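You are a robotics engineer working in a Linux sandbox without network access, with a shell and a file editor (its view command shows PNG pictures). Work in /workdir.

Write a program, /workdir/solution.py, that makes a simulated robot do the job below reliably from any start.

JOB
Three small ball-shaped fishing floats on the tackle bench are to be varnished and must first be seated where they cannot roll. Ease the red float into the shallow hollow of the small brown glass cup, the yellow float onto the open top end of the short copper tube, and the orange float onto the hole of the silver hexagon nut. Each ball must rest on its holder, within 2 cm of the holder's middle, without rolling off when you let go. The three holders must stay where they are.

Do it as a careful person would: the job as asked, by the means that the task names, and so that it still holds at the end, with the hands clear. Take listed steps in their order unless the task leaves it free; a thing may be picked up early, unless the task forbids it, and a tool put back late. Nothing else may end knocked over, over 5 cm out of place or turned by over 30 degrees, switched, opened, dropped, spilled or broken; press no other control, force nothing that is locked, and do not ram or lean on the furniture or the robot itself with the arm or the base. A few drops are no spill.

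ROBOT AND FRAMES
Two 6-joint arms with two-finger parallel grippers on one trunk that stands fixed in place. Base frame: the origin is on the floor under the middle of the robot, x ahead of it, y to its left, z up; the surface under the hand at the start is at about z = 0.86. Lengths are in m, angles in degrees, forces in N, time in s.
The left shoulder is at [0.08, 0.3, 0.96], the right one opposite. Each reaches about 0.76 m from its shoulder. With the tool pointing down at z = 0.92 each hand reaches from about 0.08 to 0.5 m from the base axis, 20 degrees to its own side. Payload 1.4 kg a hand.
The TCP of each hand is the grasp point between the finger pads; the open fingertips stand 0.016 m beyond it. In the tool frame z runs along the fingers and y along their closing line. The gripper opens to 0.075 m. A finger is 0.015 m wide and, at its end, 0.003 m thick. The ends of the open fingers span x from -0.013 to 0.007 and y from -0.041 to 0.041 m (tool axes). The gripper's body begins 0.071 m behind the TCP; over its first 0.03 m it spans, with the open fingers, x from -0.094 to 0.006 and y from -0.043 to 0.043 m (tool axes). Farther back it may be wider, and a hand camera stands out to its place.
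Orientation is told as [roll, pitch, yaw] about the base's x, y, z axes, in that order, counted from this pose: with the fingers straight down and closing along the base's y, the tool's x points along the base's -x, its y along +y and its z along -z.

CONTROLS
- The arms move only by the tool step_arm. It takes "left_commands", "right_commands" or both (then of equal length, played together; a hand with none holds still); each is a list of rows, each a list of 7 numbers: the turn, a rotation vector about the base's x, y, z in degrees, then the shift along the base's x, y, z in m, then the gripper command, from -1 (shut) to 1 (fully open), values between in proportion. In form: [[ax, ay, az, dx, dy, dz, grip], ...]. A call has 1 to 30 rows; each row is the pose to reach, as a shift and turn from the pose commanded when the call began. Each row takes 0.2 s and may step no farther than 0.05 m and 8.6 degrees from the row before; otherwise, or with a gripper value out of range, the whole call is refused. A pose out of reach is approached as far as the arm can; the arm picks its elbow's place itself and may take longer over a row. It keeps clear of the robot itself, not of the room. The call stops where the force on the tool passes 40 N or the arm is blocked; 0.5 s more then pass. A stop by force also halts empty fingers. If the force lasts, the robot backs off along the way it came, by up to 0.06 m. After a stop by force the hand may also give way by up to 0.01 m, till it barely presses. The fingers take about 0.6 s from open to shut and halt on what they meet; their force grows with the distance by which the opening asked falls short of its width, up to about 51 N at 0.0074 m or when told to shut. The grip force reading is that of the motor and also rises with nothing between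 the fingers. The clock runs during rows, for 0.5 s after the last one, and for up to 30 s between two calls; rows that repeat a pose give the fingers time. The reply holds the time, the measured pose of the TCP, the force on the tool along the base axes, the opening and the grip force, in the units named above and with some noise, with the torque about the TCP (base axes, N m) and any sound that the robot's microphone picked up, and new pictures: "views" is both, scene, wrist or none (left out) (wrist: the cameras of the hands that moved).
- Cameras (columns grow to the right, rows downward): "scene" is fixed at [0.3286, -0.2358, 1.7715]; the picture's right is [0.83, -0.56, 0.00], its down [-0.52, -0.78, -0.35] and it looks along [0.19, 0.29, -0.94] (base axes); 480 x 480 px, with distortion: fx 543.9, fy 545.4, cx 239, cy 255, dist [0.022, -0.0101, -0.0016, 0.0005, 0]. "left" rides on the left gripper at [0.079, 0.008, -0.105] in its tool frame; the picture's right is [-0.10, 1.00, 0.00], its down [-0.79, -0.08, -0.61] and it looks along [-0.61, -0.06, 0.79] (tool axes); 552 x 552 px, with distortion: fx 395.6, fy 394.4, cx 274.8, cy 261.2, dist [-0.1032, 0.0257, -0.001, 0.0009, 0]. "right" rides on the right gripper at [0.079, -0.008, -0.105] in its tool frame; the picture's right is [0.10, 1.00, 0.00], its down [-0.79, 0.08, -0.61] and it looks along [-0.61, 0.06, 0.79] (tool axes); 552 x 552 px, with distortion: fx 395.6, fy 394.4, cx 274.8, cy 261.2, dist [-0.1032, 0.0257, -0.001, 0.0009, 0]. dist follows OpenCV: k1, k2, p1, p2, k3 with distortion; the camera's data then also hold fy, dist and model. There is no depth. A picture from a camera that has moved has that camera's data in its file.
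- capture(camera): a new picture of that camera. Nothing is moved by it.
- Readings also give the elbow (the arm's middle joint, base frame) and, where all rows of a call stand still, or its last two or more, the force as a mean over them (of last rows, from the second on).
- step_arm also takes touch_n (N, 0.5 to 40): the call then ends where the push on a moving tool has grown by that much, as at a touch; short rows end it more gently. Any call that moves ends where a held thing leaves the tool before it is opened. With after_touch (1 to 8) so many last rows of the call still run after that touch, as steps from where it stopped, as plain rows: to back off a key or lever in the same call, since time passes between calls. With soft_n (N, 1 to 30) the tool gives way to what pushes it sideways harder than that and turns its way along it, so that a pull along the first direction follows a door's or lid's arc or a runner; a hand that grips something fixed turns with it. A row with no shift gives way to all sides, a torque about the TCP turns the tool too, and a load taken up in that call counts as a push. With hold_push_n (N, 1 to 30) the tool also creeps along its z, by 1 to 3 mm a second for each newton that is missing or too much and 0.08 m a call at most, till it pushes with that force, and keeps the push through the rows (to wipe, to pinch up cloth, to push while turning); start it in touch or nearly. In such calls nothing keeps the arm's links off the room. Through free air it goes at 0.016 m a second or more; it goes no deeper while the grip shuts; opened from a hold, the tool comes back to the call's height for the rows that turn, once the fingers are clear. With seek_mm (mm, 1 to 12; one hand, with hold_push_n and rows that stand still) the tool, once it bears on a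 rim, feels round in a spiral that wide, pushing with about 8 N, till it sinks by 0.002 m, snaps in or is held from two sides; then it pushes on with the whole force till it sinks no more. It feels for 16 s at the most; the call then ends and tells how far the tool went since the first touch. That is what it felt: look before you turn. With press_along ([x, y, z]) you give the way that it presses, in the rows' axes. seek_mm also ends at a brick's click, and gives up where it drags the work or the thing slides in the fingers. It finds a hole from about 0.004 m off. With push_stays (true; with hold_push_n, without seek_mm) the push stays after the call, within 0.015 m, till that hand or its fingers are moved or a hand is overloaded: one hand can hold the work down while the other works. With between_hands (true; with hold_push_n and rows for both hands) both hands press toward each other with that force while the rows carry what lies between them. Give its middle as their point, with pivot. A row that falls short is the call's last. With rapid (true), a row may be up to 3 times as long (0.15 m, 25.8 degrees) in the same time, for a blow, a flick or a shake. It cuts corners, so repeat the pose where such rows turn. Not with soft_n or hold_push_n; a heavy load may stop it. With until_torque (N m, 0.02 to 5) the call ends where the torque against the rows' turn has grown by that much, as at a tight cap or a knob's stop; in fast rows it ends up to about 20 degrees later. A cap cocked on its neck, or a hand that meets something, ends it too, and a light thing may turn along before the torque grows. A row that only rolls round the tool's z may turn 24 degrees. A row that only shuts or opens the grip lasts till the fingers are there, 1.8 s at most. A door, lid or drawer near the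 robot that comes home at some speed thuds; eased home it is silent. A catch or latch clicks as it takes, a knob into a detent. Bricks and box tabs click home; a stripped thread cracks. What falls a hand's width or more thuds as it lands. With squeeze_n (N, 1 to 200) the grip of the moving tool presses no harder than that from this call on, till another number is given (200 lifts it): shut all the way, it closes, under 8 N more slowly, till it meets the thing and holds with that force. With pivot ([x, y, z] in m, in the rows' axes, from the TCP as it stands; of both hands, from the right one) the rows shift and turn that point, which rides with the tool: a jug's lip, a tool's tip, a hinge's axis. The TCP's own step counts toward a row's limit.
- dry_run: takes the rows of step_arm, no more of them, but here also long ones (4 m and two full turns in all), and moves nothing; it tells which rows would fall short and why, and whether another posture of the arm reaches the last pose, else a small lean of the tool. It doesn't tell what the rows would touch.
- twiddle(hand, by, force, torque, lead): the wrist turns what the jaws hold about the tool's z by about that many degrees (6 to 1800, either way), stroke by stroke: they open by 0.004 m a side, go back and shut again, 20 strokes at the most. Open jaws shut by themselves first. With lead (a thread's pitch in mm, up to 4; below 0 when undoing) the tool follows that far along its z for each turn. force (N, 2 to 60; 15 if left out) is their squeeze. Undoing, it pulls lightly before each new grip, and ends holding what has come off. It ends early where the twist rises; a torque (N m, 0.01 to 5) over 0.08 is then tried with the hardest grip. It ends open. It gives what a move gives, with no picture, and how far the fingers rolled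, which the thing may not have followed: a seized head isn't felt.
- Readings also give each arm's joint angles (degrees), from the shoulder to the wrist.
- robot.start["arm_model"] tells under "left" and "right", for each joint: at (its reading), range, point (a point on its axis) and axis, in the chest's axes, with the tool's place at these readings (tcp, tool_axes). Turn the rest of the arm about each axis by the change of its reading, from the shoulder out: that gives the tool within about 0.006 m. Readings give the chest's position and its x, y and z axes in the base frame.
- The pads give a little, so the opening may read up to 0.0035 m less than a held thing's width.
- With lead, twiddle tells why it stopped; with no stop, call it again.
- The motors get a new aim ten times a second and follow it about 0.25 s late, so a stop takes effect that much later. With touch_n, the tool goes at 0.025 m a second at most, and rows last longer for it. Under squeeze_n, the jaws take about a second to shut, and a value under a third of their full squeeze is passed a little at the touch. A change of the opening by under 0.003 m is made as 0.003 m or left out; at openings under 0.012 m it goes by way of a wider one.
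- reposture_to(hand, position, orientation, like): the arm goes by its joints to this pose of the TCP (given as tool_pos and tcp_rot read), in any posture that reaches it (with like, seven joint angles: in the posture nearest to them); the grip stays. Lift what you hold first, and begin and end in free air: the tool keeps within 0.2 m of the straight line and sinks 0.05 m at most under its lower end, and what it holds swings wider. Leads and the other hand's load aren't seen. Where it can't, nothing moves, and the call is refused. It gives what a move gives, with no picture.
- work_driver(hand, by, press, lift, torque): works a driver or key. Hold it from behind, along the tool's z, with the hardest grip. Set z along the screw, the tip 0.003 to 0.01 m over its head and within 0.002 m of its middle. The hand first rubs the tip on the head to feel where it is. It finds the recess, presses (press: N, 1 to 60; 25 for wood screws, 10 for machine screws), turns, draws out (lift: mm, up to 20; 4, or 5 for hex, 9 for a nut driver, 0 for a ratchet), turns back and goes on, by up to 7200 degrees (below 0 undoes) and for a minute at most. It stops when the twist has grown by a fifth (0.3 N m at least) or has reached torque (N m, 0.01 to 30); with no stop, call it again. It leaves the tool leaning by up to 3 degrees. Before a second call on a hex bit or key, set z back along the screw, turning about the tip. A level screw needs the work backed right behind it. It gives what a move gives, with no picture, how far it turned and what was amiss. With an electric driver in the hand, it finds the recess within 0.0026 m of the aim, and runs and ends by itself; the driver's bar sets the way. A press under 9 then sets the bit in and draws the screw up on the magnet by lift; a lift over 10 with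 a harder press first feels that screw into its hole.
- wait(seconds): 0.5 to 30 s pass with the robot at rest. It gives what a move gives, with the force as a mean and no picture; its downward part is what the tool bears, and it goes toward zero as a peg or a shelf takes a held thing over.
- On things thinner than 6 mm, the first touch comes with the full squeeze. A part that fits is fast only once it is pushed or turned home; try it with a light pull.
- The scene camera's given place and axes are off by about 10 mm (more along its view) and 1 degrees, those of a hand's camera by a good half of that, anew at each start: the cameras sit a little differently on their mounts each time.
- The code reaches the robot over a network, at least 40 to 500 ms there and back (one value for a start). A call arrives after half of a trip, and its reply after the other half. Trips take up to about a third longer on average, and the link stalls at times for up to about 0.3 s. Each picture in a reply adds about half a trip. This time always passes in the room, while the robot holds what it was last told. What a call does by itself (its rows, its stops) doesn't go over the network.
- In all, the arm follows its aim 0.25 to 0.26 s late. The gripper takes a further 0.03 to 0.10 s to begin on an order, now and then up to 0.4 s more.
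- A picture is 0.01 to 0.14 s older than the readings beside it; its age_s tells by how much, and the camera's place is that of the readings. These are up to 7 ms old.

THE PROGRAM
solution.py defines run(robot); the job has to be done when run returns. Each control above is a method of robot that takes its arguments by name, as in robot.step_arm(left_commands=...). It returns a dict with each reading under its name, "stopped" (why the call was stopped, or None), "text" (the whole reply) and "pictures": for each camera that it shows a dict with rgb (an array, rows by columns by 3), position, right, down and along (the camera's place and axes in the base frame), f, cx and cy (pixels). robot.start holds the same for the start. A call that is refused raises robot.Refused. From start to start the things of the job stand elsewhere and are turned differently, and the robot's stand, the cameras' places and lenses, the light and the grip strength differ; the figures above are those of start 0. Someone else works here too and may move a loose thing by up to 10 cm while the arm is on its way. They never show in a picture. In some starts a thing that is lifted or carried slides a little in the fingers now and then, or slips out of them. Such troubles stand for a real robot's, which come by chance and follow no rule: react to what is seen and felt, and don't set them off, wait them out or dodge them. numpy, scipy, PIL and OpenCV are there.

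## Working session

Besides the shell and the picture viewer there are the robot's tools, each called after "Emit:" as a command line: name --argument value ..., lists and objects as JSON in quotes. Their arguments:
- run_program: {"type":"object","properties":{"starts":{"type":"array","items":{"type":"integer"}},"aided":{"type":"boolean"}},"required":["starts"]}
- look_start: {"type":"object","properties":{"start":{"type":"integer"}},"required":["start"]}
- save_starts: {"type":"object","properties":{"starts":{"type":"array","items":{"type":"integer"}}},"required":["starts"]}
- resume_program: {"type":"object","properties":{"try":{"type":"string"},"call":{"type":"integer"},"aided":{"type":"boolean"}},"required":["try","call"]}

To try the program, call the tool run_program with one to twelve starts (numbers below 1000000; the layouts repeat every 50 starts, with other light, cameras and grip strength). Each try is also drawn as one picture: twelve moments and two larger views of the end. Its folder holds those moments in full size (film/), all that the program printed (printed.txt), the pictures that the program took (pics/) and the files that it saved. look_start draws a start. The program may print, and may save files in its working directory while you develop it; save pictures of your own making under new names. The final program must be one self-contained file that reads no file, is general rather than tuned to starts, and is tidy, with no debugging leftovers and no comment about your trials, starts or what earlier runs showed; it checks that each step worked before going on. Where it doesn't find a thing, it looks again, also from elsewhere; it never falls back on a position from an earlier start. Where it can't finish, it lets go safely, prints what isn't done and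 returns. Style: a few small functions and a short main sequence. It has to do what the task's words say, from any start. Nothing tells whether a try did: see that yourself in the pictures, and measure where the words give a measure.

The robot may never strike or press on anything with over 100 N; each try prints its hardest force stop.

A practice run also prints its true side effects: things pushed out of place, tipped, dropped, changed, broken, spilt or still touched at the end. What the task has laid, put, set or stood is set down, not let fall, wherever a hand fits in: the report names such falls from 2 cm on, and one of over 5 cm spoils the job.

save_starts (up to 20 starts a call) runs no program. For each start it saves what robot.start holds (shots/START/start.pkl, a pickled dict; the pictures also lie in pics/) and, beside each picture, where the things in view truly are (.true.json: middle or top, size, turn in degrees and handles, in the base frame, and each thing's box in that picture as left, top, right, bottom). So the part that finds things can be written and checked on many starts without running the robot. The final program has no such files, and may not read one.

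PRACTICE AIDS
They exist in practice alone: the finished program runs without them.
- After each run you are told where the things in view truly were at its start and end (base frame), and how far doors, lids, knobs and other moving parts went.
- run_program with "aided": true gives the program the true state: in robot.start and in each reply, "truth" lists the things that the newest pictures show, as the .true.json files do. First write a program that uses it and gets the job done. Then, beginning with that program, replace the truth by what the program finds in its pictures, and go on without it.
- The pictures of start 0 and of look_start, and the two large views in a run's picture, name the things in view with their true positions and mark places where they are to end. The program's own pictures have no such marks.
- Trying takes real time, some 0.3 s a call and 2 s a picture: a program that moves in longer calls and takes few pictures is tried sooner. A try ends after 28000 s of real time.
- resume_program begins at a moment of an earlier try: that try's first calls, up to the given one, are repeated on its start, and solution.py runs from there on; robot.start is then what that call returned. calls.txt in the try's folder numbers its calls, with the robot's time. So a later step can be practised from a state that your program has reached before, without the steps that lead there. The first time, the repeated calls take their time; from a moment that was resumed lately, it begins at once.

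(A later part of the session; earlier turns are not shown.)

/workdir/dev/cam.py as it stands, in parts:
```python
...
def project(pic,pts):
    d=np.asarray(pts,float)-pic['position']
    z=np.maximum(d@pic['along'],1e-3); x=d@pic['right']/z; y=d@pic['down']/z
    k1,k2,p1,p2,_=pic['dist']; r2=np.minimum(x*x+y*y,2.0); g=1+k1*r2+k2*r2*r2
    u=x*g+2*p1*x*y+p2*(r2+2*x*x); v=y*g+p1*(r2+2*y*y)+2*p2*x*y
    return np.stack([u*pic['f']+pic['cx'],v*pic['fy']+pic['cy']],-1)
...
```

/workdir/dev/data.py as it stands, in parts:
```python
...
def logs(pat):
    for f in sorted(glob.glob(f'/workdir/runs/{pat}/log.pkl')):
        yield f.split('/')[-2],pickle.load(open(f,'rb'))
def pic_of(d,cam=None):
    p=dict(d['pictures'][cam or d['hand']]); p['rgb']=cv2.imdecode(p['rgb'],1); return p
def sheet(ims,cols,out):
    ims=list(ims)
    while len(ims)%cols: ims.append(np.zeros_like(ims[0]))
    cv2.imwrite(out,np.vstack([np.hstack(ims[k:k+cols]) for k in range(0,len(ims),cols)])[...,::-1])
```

View /workdir/dev/m0.png

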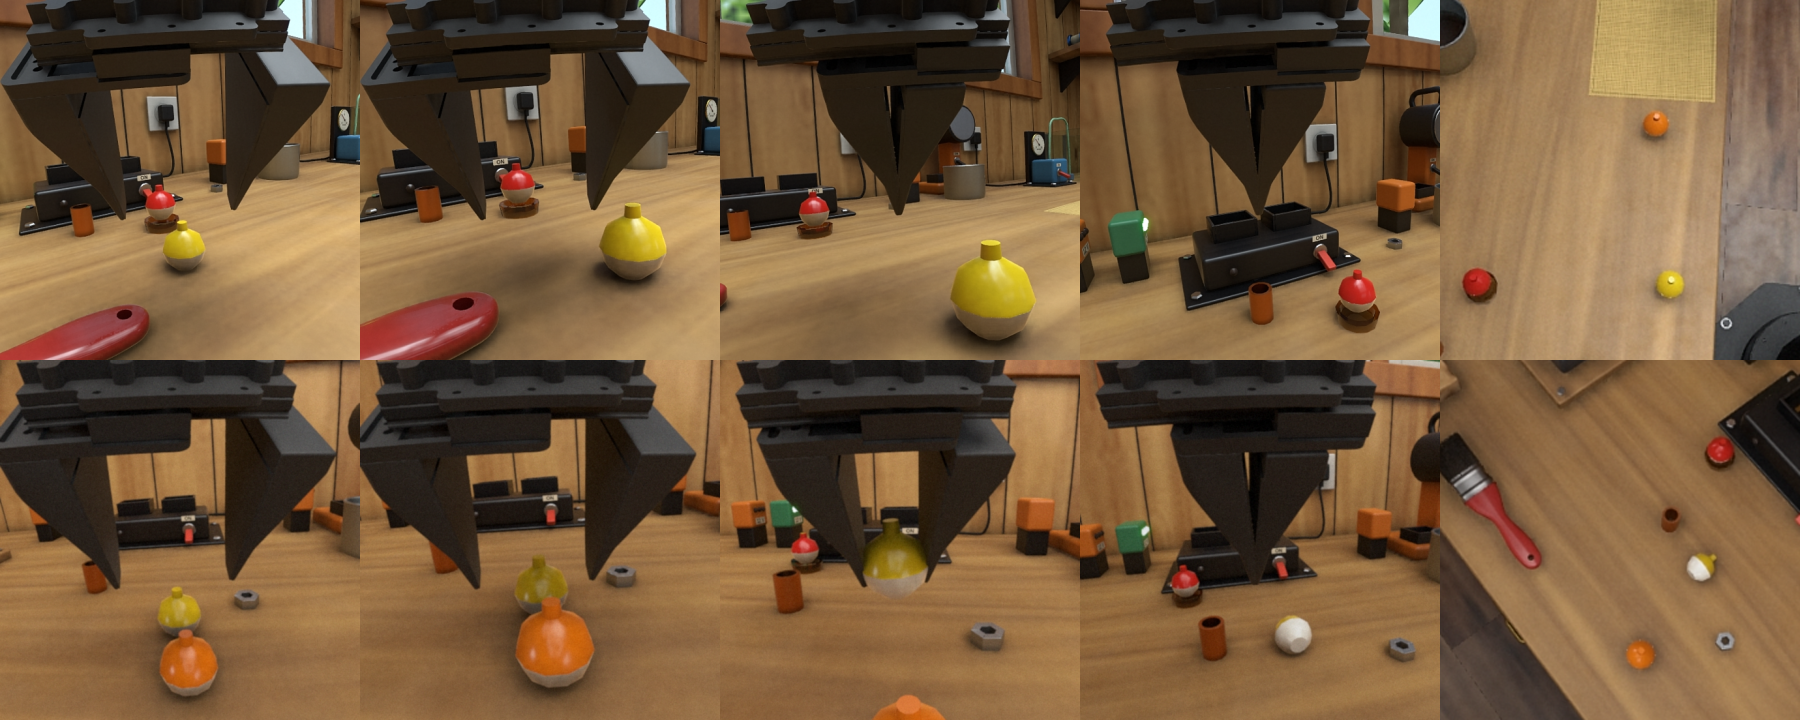

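```bash
cd /workdir && ls && ls dev runs && cat dev/exp4.py && cat dev/cam.py dev/data.py
```

```text
dev
pics
runs
shots
solution.py
start0
dev:
T.npy
cam.py
data.py
exp1.py
exp4.py
head.py
kin.py
m0.png
m1.png
mosaic.py
reach.py
scene.py
walk.py

runs:
002_start0
003_start0
004_start1
004_start2
004_start3
005_start13
005_start16
005_start8
006_start1
006_start11
006_start12
006_start17
006_start18
006_start19
006_start3
006_start4
006_start9
import numpy as np, pickle, cv2
from scipy.spatial.transform import Rotation as Rot
UP=np.array([0,0,1.]); BENCH_Z=.86
DOWNWARD=np.diag([-1.,1,-1])
TOP={'cup':.012,'tube':.034,'nut':.010}
RAD={'cup':.02,'tube':.012,'nut':.012}
GRASP=np.array([0,0,.008])
BASE={'left':np.array([.06,.3,.96]),'right':np.array([.06,-.3,.96])}
LOG=[]
def unit(v): return v/np.linalg.norm(v)
def tool_axes(heading,lean): return (Rot.from_euler('z',heading,degrees=True)*Rot.from_euler('y',-lean,degrees=True)).as_matrix()@DOWNWARD
def outward(hand,p): return unit((p-BASE[hand])*[1,1,0])
def stretch(hand,tcp,axes):
    wrist=tcp+axes@[-.0436,0,-.1665]; out=outward(hand,wrist)
    along=unit(out*(axes[:,2]@out)+UP*axes[2,2])
    return np.linalg.norm(wrist-.074*along-BASE[hand]-.02*out)
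def approach(axes,slope=42):
    return unit(axes[:,2]*[1,1,0])*np.sin(np.radians(slope))-UP*np.cos(np.radians(slope))
PARTS=np.array([[.079,0,-.105,.024],[.04,0,-.11,.012],[0,.032,.008,.008],[0,-.032,.008,.008],[0,.04,-.03,.012],[0,-.04,-.03,.012],[0,.05,-.075,.012],[0,-.05,-.075,.012]])
def clearance(tcp,axes,things):
    pts=(tcp+PARTS[:,:3]@axes.T)[None]-np.array([0,.02,.04])[:,None,None]*approach(axes)
    r=np.tile(PARTS[:,3],3); pts=pts.reshape(-1,3)
    side=np.linalg.norm(pts[:,None,:2]-things[:,:2],axis=2)-things[:,2]; over=pts[:,None,2]-things[:,3]
    gap=np.hypot(np.maximum(side,0),np.maximum(over,0))+np.minimum(np.maximum(side,over),0)-r[:,None]
    return min(gap.min(),pts[0,2]-BENCH_Z-r[0])
def options(hand,spot,things):
    out=outward(hand,spot); az=np.degrees(np.arctan2(out[1],out[0])); res=[]
    for lean in range(26,63,2):
        for swing in range(-40,41,10):
            axes=tool_axes(az+swing,lean); tcp=spot-axes@GRASP
            s=stretch(hand,tcp,axes)
            if s>.513: continue
            c=clearance(tcp,axes,things)
            cost=(max(0,.02-c)/.006)**2+(max(0,s-.495)/.012)**2+(swing/30)**2+((lean-34)/15)**2
            res.append((cost,lean,swing,c,s,axes))
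    return res
class B:
    def __init__(s,robot):
        s.r=robot; s.grip={'left':1,'right':1}; s.T={}
        t=robot.start['truth']
        for n,x in zip(['yellow','tube','red','cup','orange','nut'],t): s.T[n]=dict(x)
        s.extra=[np.array(x['centre']) for x in t if x['name']=='paint brush']
        s.log('start',None,robot.start)
    def log(s,tag,h,rep):
        for n,x in s.T.items():
            c=[y for y in rep.get('truth') or [] if y['name']==x['name']]
            if not c: continue
            ref=np.array(x['centre'])
            if getattr(s,'held',None)==n: ref=np.array(rep[s.hand+'_tool_pos'])
            y=min(c,key=lambda y:np.linalg.norm(ref-y['centre']))
            if np.linalg.norm(ref-y['centre'])<.03 or x['name']!='bobber' or (len(c)==3 and not any(np.linalg.norm(np.array(z['centre'])-y['centre'])<.01 for m,z in s.T.items() if m!=n)): s.T[n]=dict(y)
        d={k:v for k,v in rep.items() if k not in('pictures','arm_model')}
        d['pictures']={c:dict(p) for c,p in (rep.get('pictures') or {}).items()}
        d['T']={n:dict(x) for n,x in s.T.items()}; d['hand']=h
        LOG.append((tag,d))
        if 'left_tool_pos' in rep: s.st=rep
    def at(s,n): return np.array(s.T[n]['centre'])
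    def pose(s,h):
        return np.array(s.st[h+'_tool_pos']), Rot.from_euler('xyz',s.st[h+'_tcp_rot'],degrees=True).as_matrix()@DOWNWARD
    def move(s,h,p,R=None,grip=None,step=.03,tag='',hold=1,**kw):
        p0,Rc=s.pose(h)
        if grip is not None: s.grip[h]=grip
        rv=np.zeros(3) if R is None else Rot.from_matrix(R@Rc.T).as_rotvec(degrees=True)
        d=np.array(p)-p0
        n=int(max(1,np.ceil(np.linalg.norm(d)/step),np.ceil(np.linalg.norm(rv)/6)))
        rows=[[*(rv*k/n),*(d*k/n),s.grip[h]] for k in range(1,n+1)]
        rows+=rows[-1:]*hold
        rep=s.r.step_arm(**{h+'_commands':[[float(v) for v in r] for r in rows]},**kw)
        s.log(tag,h,rep)
        p1,R1=s.pose(h); o=outward(h,p1); e=(p1-p)*1000
        say(tag,h,'err r,l,z',np.round([e@o,e@np.cross(UP,o),e[2]],1),'F',rep[h+'_wrist_force'],'w',rep[h+'_grip_width'],rep['stopped'])
        return rep
    def swing(s,h,deg,**kw):
        p,R=s.pose(h); o=outward(h,p); S=BASE[h]+.02*o
        Q=Rot.from_rotvec(np.cross(o,UP)*np.radians(deg)).as_matrix()
        return s.move(h,S+Q@(p-S),Q@R,step=.02,**kw)
    def things(s,skip):
        o=[[*s.at(n)[:2],RAD.get(n,.016),s.T[n]['foot_top_z'][1]+(0 if n in RAD else .006)] for n in s.T if n not in skip]
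        for c in s.extra: o+=[[c[0],c[1]+k,.015+.1*max(k,0),.877] for k in np.arange(-.1,.11,.02)]
        return np.array(o)
    def park(s,h):
        sg=1 if h=='left' else -1
        s.move(h,BASE[h]+[.23,sg*.13,.03],tool_axes(sg*30,10),step=.045,tag='park')
OUT=[]
def say(*a): OUT.append(' '.join(map(str,a)))
def run(robot):
    b=B(robot)
    try:
        for h in BASE:
            b.move(h,b.pose(h)[0]+.09*UP,tag='raise',views='wrist'); b.park(h)
        b.log('survey',None,robot.capture(camera='scene'))
        for ball,holder in (('red','cup'),('yellow','tube'),('orange','nut')):
            seat=np.r_[b.at(holder)[:2],BENCH_Z+TOP[holder]+.016]
            best=None
            for h in BASE:
                A=options(h,b.at(ball),b.things([ball])); P=options(h,seat,b.things([ball,holder]))
                for a in A:
                    for p in P:
                        c=a[0]+p[0]+((a[1]-p[1])/5)**2
                        if best is None or c<best[0]: best=(c,h,a,p)
            c,h,a,p=best; say(ball,h,'cost %.1f'%c,'pick',np.round(a[1:5],3),'place',np.round(p[1:5],3))
            R=a[5]; d=approach(R)
            b.move(h,b.at(ball)-R@GRASP-.13*d,R,grip=.6,step=.04,tag=ball+' pre')
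            for dist in (.085,.04,.015,0):
                b.move(h,b.at(ball)-R@GRASP-dist*d,step=.015,tag=ball+' pick%g'%dist,views='wrist')
            b.move(h,b.pose(h)[0],tag=ball+' shut',grip=-1,hold=5,squeeze_n=10,views='wrist')
            b.held=ball; b.hand=h
            b.swing(h,8,tag=ball+' lift',views='wrist')
            R=p[5]; d=approach(R)
            b.move(h,seat-R@GRASP-.13*d,R,tag=ball+' carry',views='wrist')
            lost=False
            for dist in (.085,.04,.015,0):
                if b.st[h+'_grip_width']<.02 or np.linalg.norm(b.at(ball)-b.pose(h)[0])>.035:
                    lost=True; break
                seat=np.r_[b.at(holder)[:2],BENCH_Z+TOP[holder]+.016]
                b.move(h,b.pose(h)[0]+seat-b.at(ball)-dist*d,step=.012,tag=ball+' place%g'%dist,views='wrist')
            if lost:
                print('LOST',ball,b.T[ball],b.st['text'][-150:],OUT[-3:]); b.held=None
                b.swing(h,4,tag='lost',grip=1); b.park(h); b.log('survey',None,robot.capture(camera='scene')); print([t for t in b.st.get('truth',[]) if t['name']=='bobber']); continue
            say('before',np.round((b.at(ball)-seat)*1000),'tilt',b.T[ball]['tilt'])
            b.held=None
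            b.move(h,b.pose(h)[0],tag=ball+' open',grip=.4,hold=3,views='wrist')
            b.swing(h,4,tag=ball+' clear',views='wrist')
            b.move(h,b.pose(h)[0]-.08*d,tag=ball+' back',views='wrist')
            say('  after',np.round((b.at(ball)-seat)*1000),'tilt',b.T[ball]['tilt'],OUT[-4])
            b.park(h)
            b.log('survey',None,robot.capture(camera='scene'))
    finally:
        for t,d in LOG:
            for p in d['pictures'].values(): p['rgb']=cv2.imencode('.png',p['rgb'])[1]
        pickle.dump(LOG,open('log.pkl','wb')); open('out.txt','w').write('\n'.join(OUT))
import numpy as np, cv2, pickle, json
BENCH_Z=.86
def project(pic,pts):
    d=np.asarray(pts,float)-pic['position']
    z=np.maximum(d@pic['along'],1e-3); x=d@pic['right']/z; y=d@pic['down']/z
    k1,k2,p1,p2,_=pic['dist']; r2=np.minimum(x*x+y*y,2.0); g=1+k1*r2+k2*r2*r2
    u=x*g+2*p1*x*y+p2*(r2+2*x*x); v=y*g+p1*(r2+2*y*y)+2*p2*x*y
    return np.stack([u*pic['f']+pic['cx'],v*pic['fy']+pic['cy']],-1)
def ray(pic,uv):
    K=np.array([[pic['f'],0,pic['cx']],[0,pic['fy'],pic['cy']],[0,0,1]])
    n=cv2.undistortPoints(np.asarray(uv,float).reshape(-1,1,2),K,np.asarray(pic['dist'],float))[:,0]
    d=n[:,:1]*pic['right']+n[:,1:]*pic['down']+pic['along']
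    return (d/np.linalg.norm(d,axis=1,keepdims=True)).reshape(np.shape(uv)[:-1]+(3,))
def sample(img,uv):
    uv=np.asarray(uv,np.float32)
    return cv2.remap(img,uv[...,0],uv[...,1],cv2.INTER_LINEAR,borderMode=cv2.BORDER_REPLICATE)
NAMES=['yellow','tube','red','cup','orange','nut']
def load(s):
    st=pickle.load(open(f'/workdir/shots/{s}/start.pkl','rb'))
    t=json.load(open(f'/workdir/shots/{s}/pics/000_scene.true.json'))['things']
    return st,dict(zip(NAMES,t))
import pickle,glob,cv2,numpy as np
def logs(pat):
    for f in sorted(glob.glob(f'/workdir/runs/{pat}/log.pkl')):
        yield f.split('/')[-2],pickle.load(open(f,'rb'))
def pic_of(d,cam=None):
    p=dict(d['pictures'][cam or d['hand']]); p['rgb']=cv2.imdecode(p['rgb'],1); return p
def sheet(ims,cols,out):
    ims=list(ims)
    while len(ims)%cols: ims.append(np.zeros_like(ims[0]))
    cv2.imwrite(out,np.vstack([np.hstack(ims[k:k+cols]) for k in range(0,len(ims),cols)])[...,::-1])
```

```bash
cd /workdir && cat dev/scene.py dev/kin.py dev/mosaic.py; nproc; free -g; python -c "import scipy, cv2, numpy; print(scipy.__version__, cv2.__version__, numpy.__version__)"
```

```text
from cam import *
CELL=.0015
XS=np.arange(.27,.80,CELL); YS=np.arange(-.48,.48,CELL)
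TOP={'cup':.012,'tube':.034,'nut':.010}
PAINT={'red':(1.13,-.02),'yellow':(-.07,1.15),'orange':(.39,.95)}
def tones(rgb):
    r,g,b=np.log(rgb.astype(np.float32)+12).transpose(2,0,1)
    return np.dstack([(r+g+b)/3,r-g,g-b])
def ramp(v,a,b): return np.clip((v-a)/(b-a),0,1)
def grid(z):
    X,Y=np.meshgrid(XS,YS,indexing='ij'); return np.dstack([X,Y,np.full_like(X,z)])
def bench_relative(pic):
    T=tones(pic['rgb'])
    mid=sample(T,project(pic,grid(BENCH_Z)[100:280:4,180:460:4])).reshape(-1,3)
    return T-np.median(mid,0)
def top_view(pic,T,z):
    uv=project(pic,grid(z)).astype(np.float32)
    return cv2.remap(T,uv[...,0],uv[...,1],cv2.INTER_LINEAR,borderValue=(-3,-1,-1))
def spokes(V,r,n=12):
    out=[]
    for a in np.arange(n)*2*np.pi/n:
        M=np.float32([[1,0,r/CELL*np.cos(a)],[0,1,r/CELL*np.sin(a)]])
        out.append(cv2.warpAffine(V,M,V.shape[1::-1],borderMode=cv2.BORDER_REPLICATE))
    return np.array(out)
def benchlike(V):
    return ramp(V[...,0],-.75,-.55)*ramp(abs(V[...,1]),.15,.1)*ramp(V[...,2],-.2,-.14)*ramp(V[...,2],.5,.4)
def painted(V,name):
    rg,gb=PAINT[name]
    return ramp(np.hypot((V[...,1]-rg)/(.45 if name=='red' else .2),(V[...,2]-gb)/.5),1.2,.8)
def score(pic,T,name,lift=0):
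    if name in PAINT:
        V=top_view(pic,T,BENCH_Z+.018+lift); P=painted(V,name)
        return (spokes(P,.006).mean(0)+spokes(P,.012).mean(0))/2-2*spokes(P,.022).mean(0)
    V=top_view(pic,T,BENCH_Z+TOP[name]); B=benchlike(V)
    if name=='cup':
        inner,outer=spokes(V,.018),spokes(V,.0235)
        step=outer[...,0]-inner[...,0]+.7*abs(outer[...,2]-inner[...,2])
        edge=np.sort(ramp(step,.03,.2),0)[:8].mean(0)
        fill=spokes(V,.008)
        plain=(ramp(fill[...,1],.6,.4)*ramp(fill[...,1],-.2,-.1)).mean(0)
        return edge*plain*ramp(spokes(B,.028).mean(0),.3,.6)
    hole=spokes(V,.003 if name=='tube' else .002).mean(0)
    if name=='tube':
        rim=spokes(V,.0105)
        ring=(ramp(rim[...,0]-hole[...,0],.15,.45)*ramp(rim[...,1],-.15,-.05)*ramp(rim[...,1],.8,.6)).mean(0)
        dark=ramp(spokes(V[...,0],.0055),-.5,-.9).mean(0)
        copper=ramp(np.sort(spokes(V[...,1],.012),0)[-5:].mean(0),.05,.15)
        return ring*dark*copper*ramp(spokes(B,.019).mean(0),.1,.3)*ramp(spokes(B,.04).mean(0),.3,.5)
    rim=spokes(V,.0085)
    ring=(ramp(-rim[...,1]-rim[...,2],.2,.4)*ramp(rim[...,0]-hole[...,0],.1,.4)).mean(0)
    return ring*ramp(spokes(B,.017).mean(0),.4,.8)
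def peak(S):
    S=cv2.GaussianBlur(S,(0,0),1); i,j=np.unravel_index(S.argmax(),S.shape); return np.array([XS[i],YS[j]]),S[i,j]
if __name__=='__main__':
    import time
    for s in range(20):
        st,Tr=load(s); p=st['pictures']['scene']; t0=time.time(); T=bench_relative(p); line=''
        for n,t in Tr.items():
            b=t['box']; d=ray(p,[(b[0]+b[2])/2,(b[1]+b[3])/2]); X=(p['position']+d*(t['centre'][2]-p['position'][2])/d[2])[:2]
            S=score(p,T,n); near=np.hypot(XS[:,None]-X[0],YS[None]-X[1])<.012
            a,v=peak(S*near); f,w=peak(S*~(np.hypot(XS[:,None]-X[0],YS[None]-X[1])<.025))
            line+=' | %s %.2f e%.0f f%.2f'%(n,v,np.linalg.norm(a-X)*1000,w)+(' %s'%f.round(2) if w>.3 else '')
        print(s,line,'%.1fs'%(time.time()-t0))
import numpy as np, pickle
from scipy.spatial.transform import Rotation as Rot
from scipy.optimize import least_squares
R0=np.diag([-1.,1,-1])
def fk(m,q,chest=np.array([0,0,.96])):
    R=np.eye(3); t=np.zeros(3); pts=[]
    for i in range(7):
        ax=np.array(m['axis'][i]); p=np.array(m['point'][i])
        pts.append(R@p+t+chest)
        if np.linalg.norm(ax)<.5: continue
        Ri=Rot.from_rotvec(ax/np.linalg.norm(ax)*np.radians(q[i]-m['at'][i])).as_matrix()
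        t=R@(p-Ri@p)+t; R=R@Ri
    return R@np.array(m['tcp'])+t+chest, R@np.array(m['tool_axes']).T, np.array(pts)
import cv2, sys, numpy as np
def mosaic(files, cols, out, scale=1.0):
    ims=[cv2.imread(f) for f in files]
    h=max(i.shape[0] for i in ims); w=max(i.shape[1] for i in ims)
    rows=(len(ims)+cols-1)//cols
    M=np.zeros((rows*h,cols*w,3),np.uint8)
    for k,i in enumerate(ims):
        r,c=divmod(k,cols)
        M[r*h:r*h+i.shape[0],c*w:c*w+i.shape[1]]=i
    if scale!=1: M=cv2.resize(M,None,fx=scale,fy=scale,interpolation=cv2.INTER_AREA)
    cv2.imwrite(out,M)
if __name__=='__main__':
    mosaic(sys.argv[4:],int(sys.argv[2]),sys.argv[1],float(sys.argv[3]))
2
               total        used        free      shared  buff/cache   available
Mem:               3           0           3           0           0           3
Swap:              0           0           0
1.16.1 4.12.0 2.3.5
```

```bash
cd /workdir && python dev/mosaic.py dev/m0.png 3 1.0 shots/{0,1,2,3,4,5}/pics/000_scene.png && python dev/mosaic.py dev/m1.png 3 1.0 shots/{8,11,12,17,18,19}/pics/000_scene.png; ls shots/0/pics; cat shots/0/pics/000_scene.true.json | head -c 2500
```

```text
000_left.json
000_left.png
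000_left.true.json
000_right.json
000_right.png
000_right.true.json
000_scene.json
000_scene.png
000_scene.true.json
{"time_s": 0.0, "things": [{"name": "bobber", "centre": [0.513, 0.017, 0.876], "size": [0.032, 0.032, 0.032], "yaw": -57.0, "tilt": 0, "foot_top_z": [0.86, 0.892], "box": [240, 256, 260, 275]}, {"name": "copper coupler", "centre": [0.602, 0.207, 0.877], "size": [0.024, 0.024, 0.034], "yaw": -142.0, "tilt": 0, "foot_top_z": [0.86, 0.894], "box": [229, 148, 242, 170]}, {"name": "bobber", "centre": [0.456, -0.014, 0.876], "size": [0.032, 0.032, 0.032], "yaw": -118.0, "tilt": 0, "foot_top_z": [0.86, 0.892], "box": [221, 287, 242, 307]}, {"name": "caster cup", "centre": [0.583, 0.07, 0.866], "size": [0.04, 0.04, 0.012], "yaw": -81.0, "tilt": 0, "foot_top_z": [0.86, 0.872], "box": [255, 212, 279, 235]}, {"name": "bobber", "centre": [0.442, -0.264, 0.876], "size": [0.032, 0.032, 0.032], "yaw": -61.0, "tilt": 0, "foot_top_z": [0.86, 0.892], "box": [298, 421, 321, 445]}, {"name": "hex nut", "centre": [0.623, -0.211, 0.865], "size": [0.024, 0.021, 0.01], "yaw": -179.0, "tilt": 0, "foot_top_z": [0.86, 0.87], "box": [372, 336, 387, 351]}, {"name": "paint brush", "centre": [0.456, 0.18, 0.868], "size": [0.22, 0.051, 0.017], "yaw": 90.0, "tilt": 0, "foot_top_z": [0.86, 0.877], "handles": [[0.456, 0.116, 0.868]], "box": [138, 164, 211, 263]}, {"name": "sanding block", "centre": [0.496, 0.4, 0.875], "size": [0.11, 0.062, 0.03], "yaw": 90.0, "tilt": 0, "foot_top_z": [0.86, 0.89], "box": [131, 96, 164, 131]}, {"name": "reel cloth", "centre": [0.42, -0.41, 0.86], "corners": [[0.506, -0.307, 0.86], [0.327, -0.313, 0.86], [0.334, -0.513, 0.86], [0.513, -0.507, 0.86]], "top_z": 0.86, "own_corners": [[0.513, -0.507, 0.86], [0.506, -0.307, 0.86], [0.327, -0.313, 0.86], [0.334, -0.513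, 0.86]], "lies_open": 1.0, "box": [325, 435, 410, 509]}, {"name": "spooler crank", "centre": [0.62, 0.316, 0.977], "handles": [[0.62, 0.307, 0.997]], "moves": "turns", "axis": [0.0, 0.0, -1.0], "pivot": [0.62, 0.345, 0.922], "now": 0.0, "shut_open": [0.0, 360.0], "box": [198, 57, 220, 96]}, {"name": "reel spool", "centre": [0.42, 0.59, 0.878], "size": [0.058, 0.058, 0.036], "yaw": -90.0, "tilt": 0, "foot_top_z": [0.86, 0.896], "box": [39, 41, 65, 50]}, {"name": "right top tackle chest drawer", "centre": [0.564, -0.159, 0.703], "handles": [[0.329, -0.158, 0.725]], "moves": "slides", "axis": [-1.0, 0.0, 0.0], "now": 0.0, "shut_open": [0.0, 0.385]}, {"name": "reel spool", "centre": [0.42, 0.68, 0.878], "size": [0.058, 0.058, 0.036], "yaw": -90.0, "tilt": 0, "foot_top_z": [0.86, 0.896], "box": [18, 10, 5
```

View /workdir/dev/m0.png

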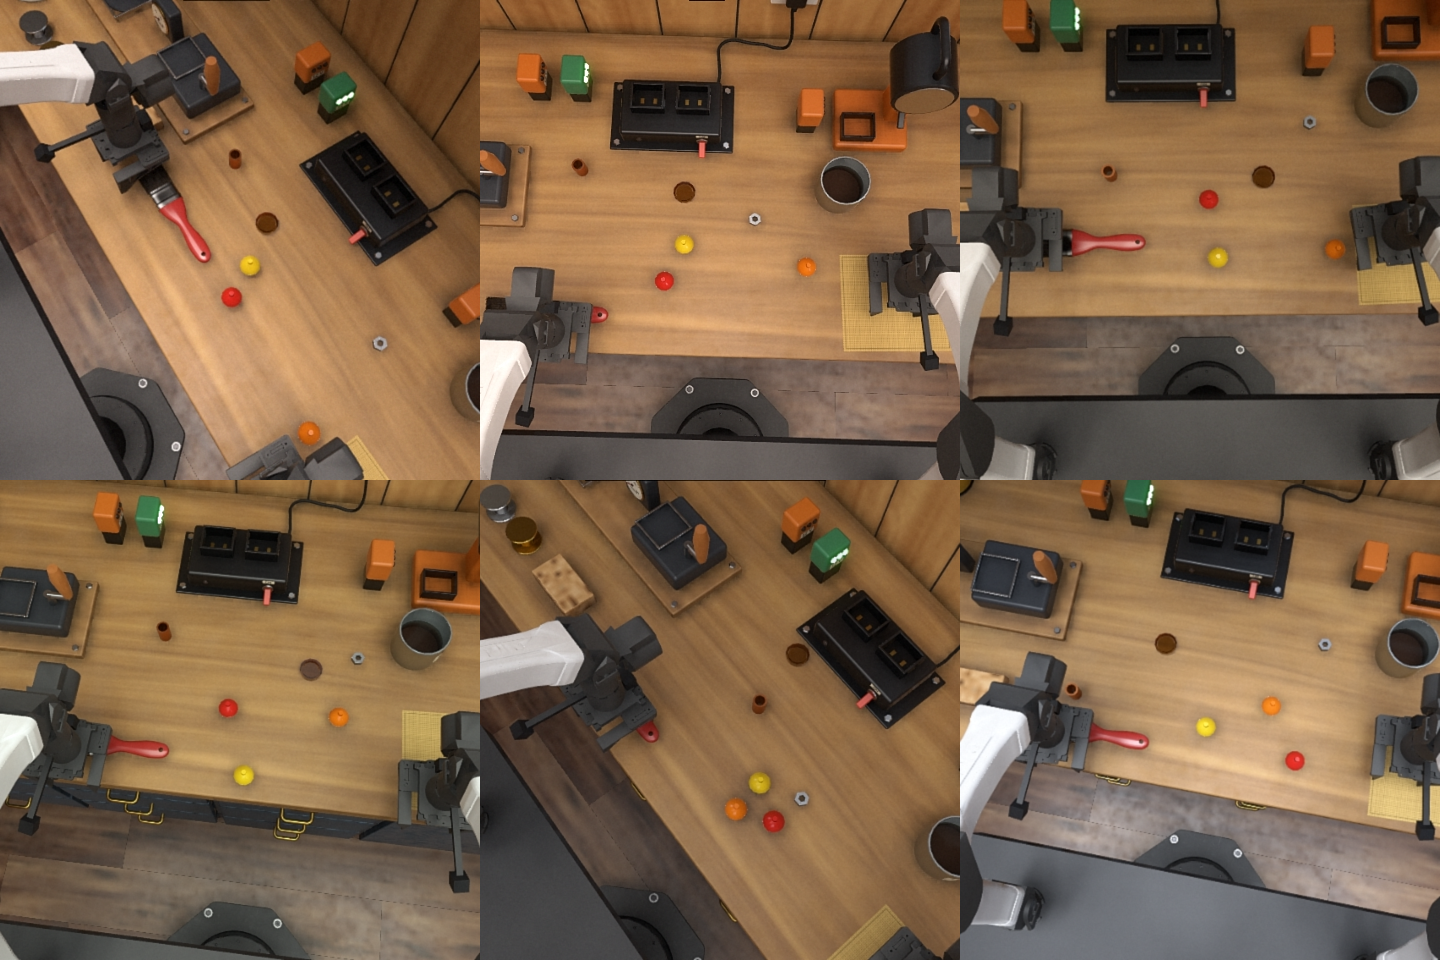

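View /workdir/dev/m1.png

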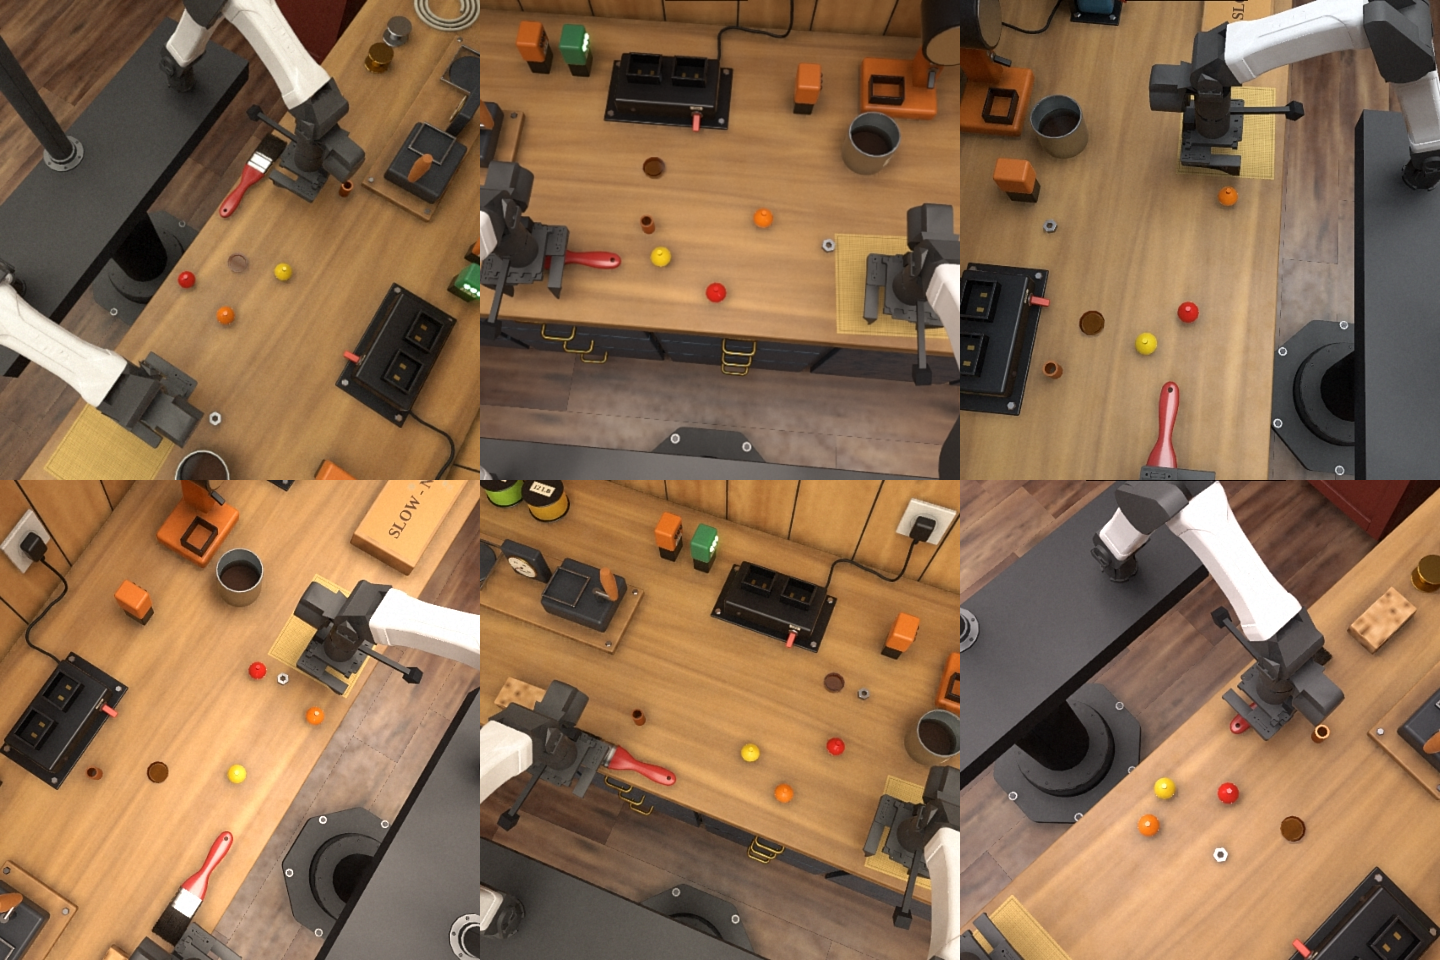

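```bash
cd /workdir/dev && cat > v.py <<'EOF'
import sys
from data import *
pat,tags,cols,scale=sys.argv[1],sys.argv[2].split(','),int(sys.argv[3]),float(sys.argv[4])
ims=[]
for name,L in logs(pat):
    for tag,d in L:
        if any(tag==t or tag.endswith(' '+t) for t in tags) and d['pictures']:
            cam=d['hand'] or 'scene'
            im=pic_of(d,cam)['rgb']
            im=cv2.resize(im,(int(552*scale),)*2,interpolation=cv2.INTER_AREA)
            cv2.putText(im,name[9:]+' '+tag,(4,14),0,.5,(255,255,255),1); ims.append(im)
sheet(ims,cols,'m0.png')
EOF
python v.py 006_start1 pick0.085,pick0.04,pick0,lift,place0.085,place0.04,place0 7 0.5
```

```text
(no output)
```

View /workdir/dev/m0.png

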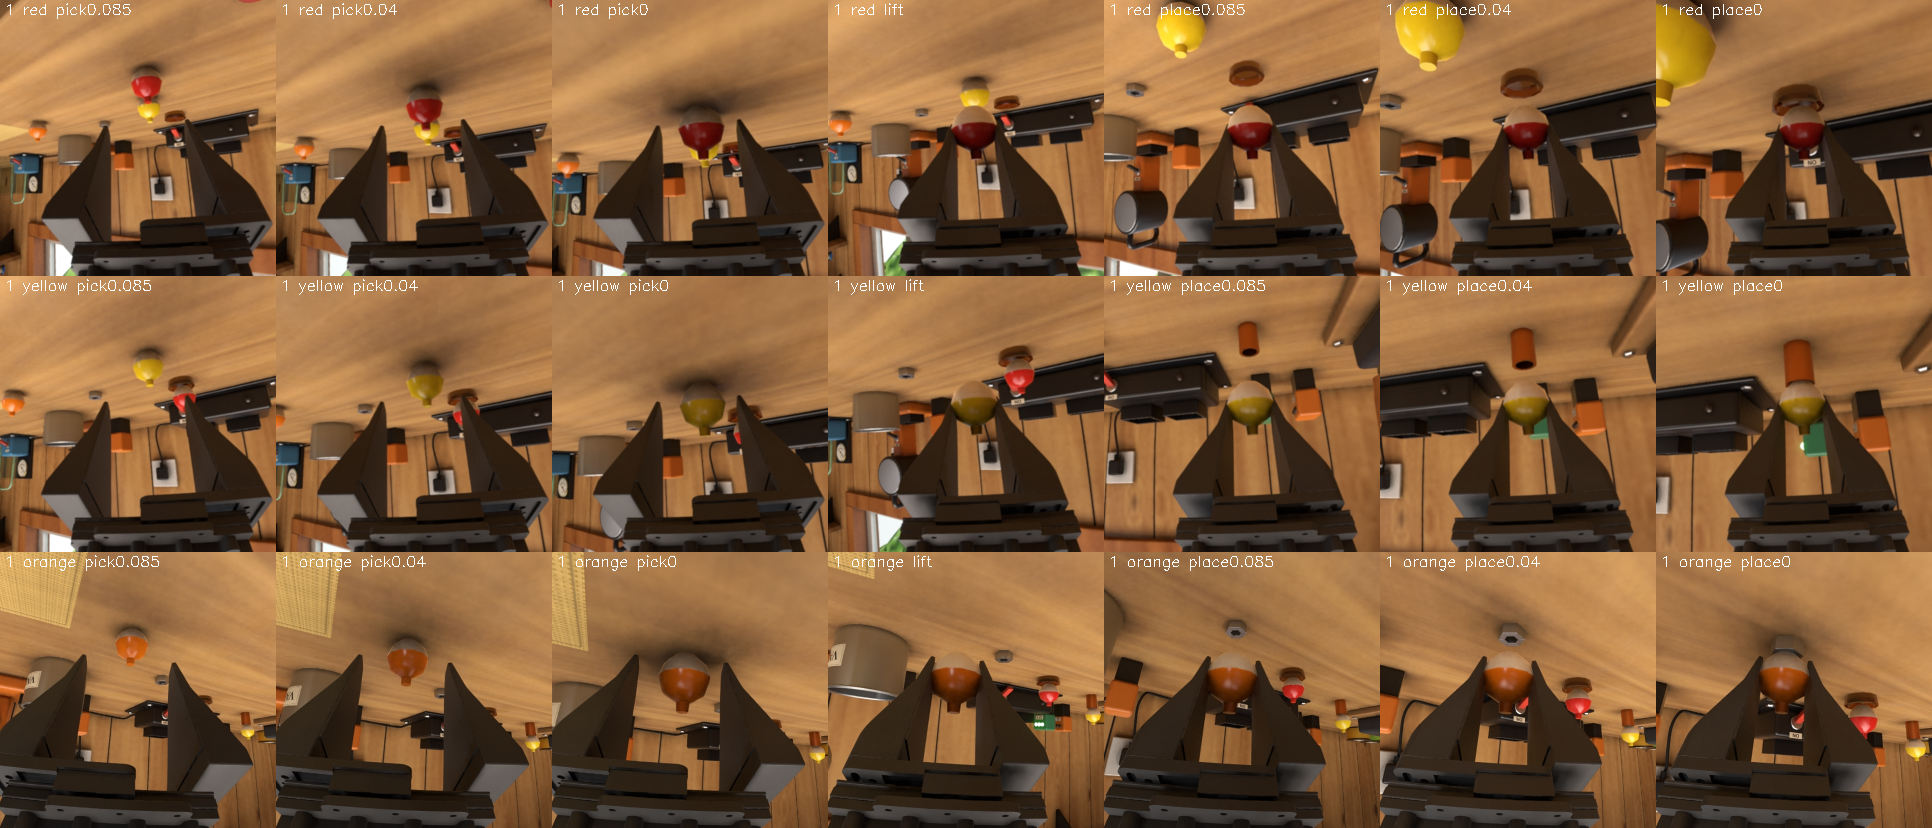

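```bash
cd /workdir/dev && cat > v2.py <<'EOF'
import sys
from data import *
from cam import *
H={'red':'cup','yellow':'tube','orange':'nut'}
col,tags=sys.argv[1],sys.argv[2].split(',')
rows={t:[] for t in tags}
for name,L in logs('00[56]_*'):
    D=dict(L)
    for t in tags:
        d=D.get(col+' '+t)
        if d is None or not d['pictures']: rows[t].append(np.zeros((200,160,3),np.uint8)); continue
        p=pic_of(d); im=p['rgb']
        c=project(p,d['T'][H[col] if 'place' in t else col]['centre'])
        im=cv2.getRectSubPix(im,(160,200),(float(c[0]),float(c[1])+10))
        cv2.putText(im,name[9:],(4,14),0,.5,(255,255,255),1); rows[t].append(im)
sheet([i for t in tags for i in rows[t]],12,sys.argv[3])
EOF
python v2.py red place0.04,place0.015 a.png; python v2.py yellow place0.04,place0.015 b.png; python v2.py orange place0.04,place0.015 c.png; python mosaic.py m0.png 1 1.0 a.png b.png c.png
```

```text
(no output)
```

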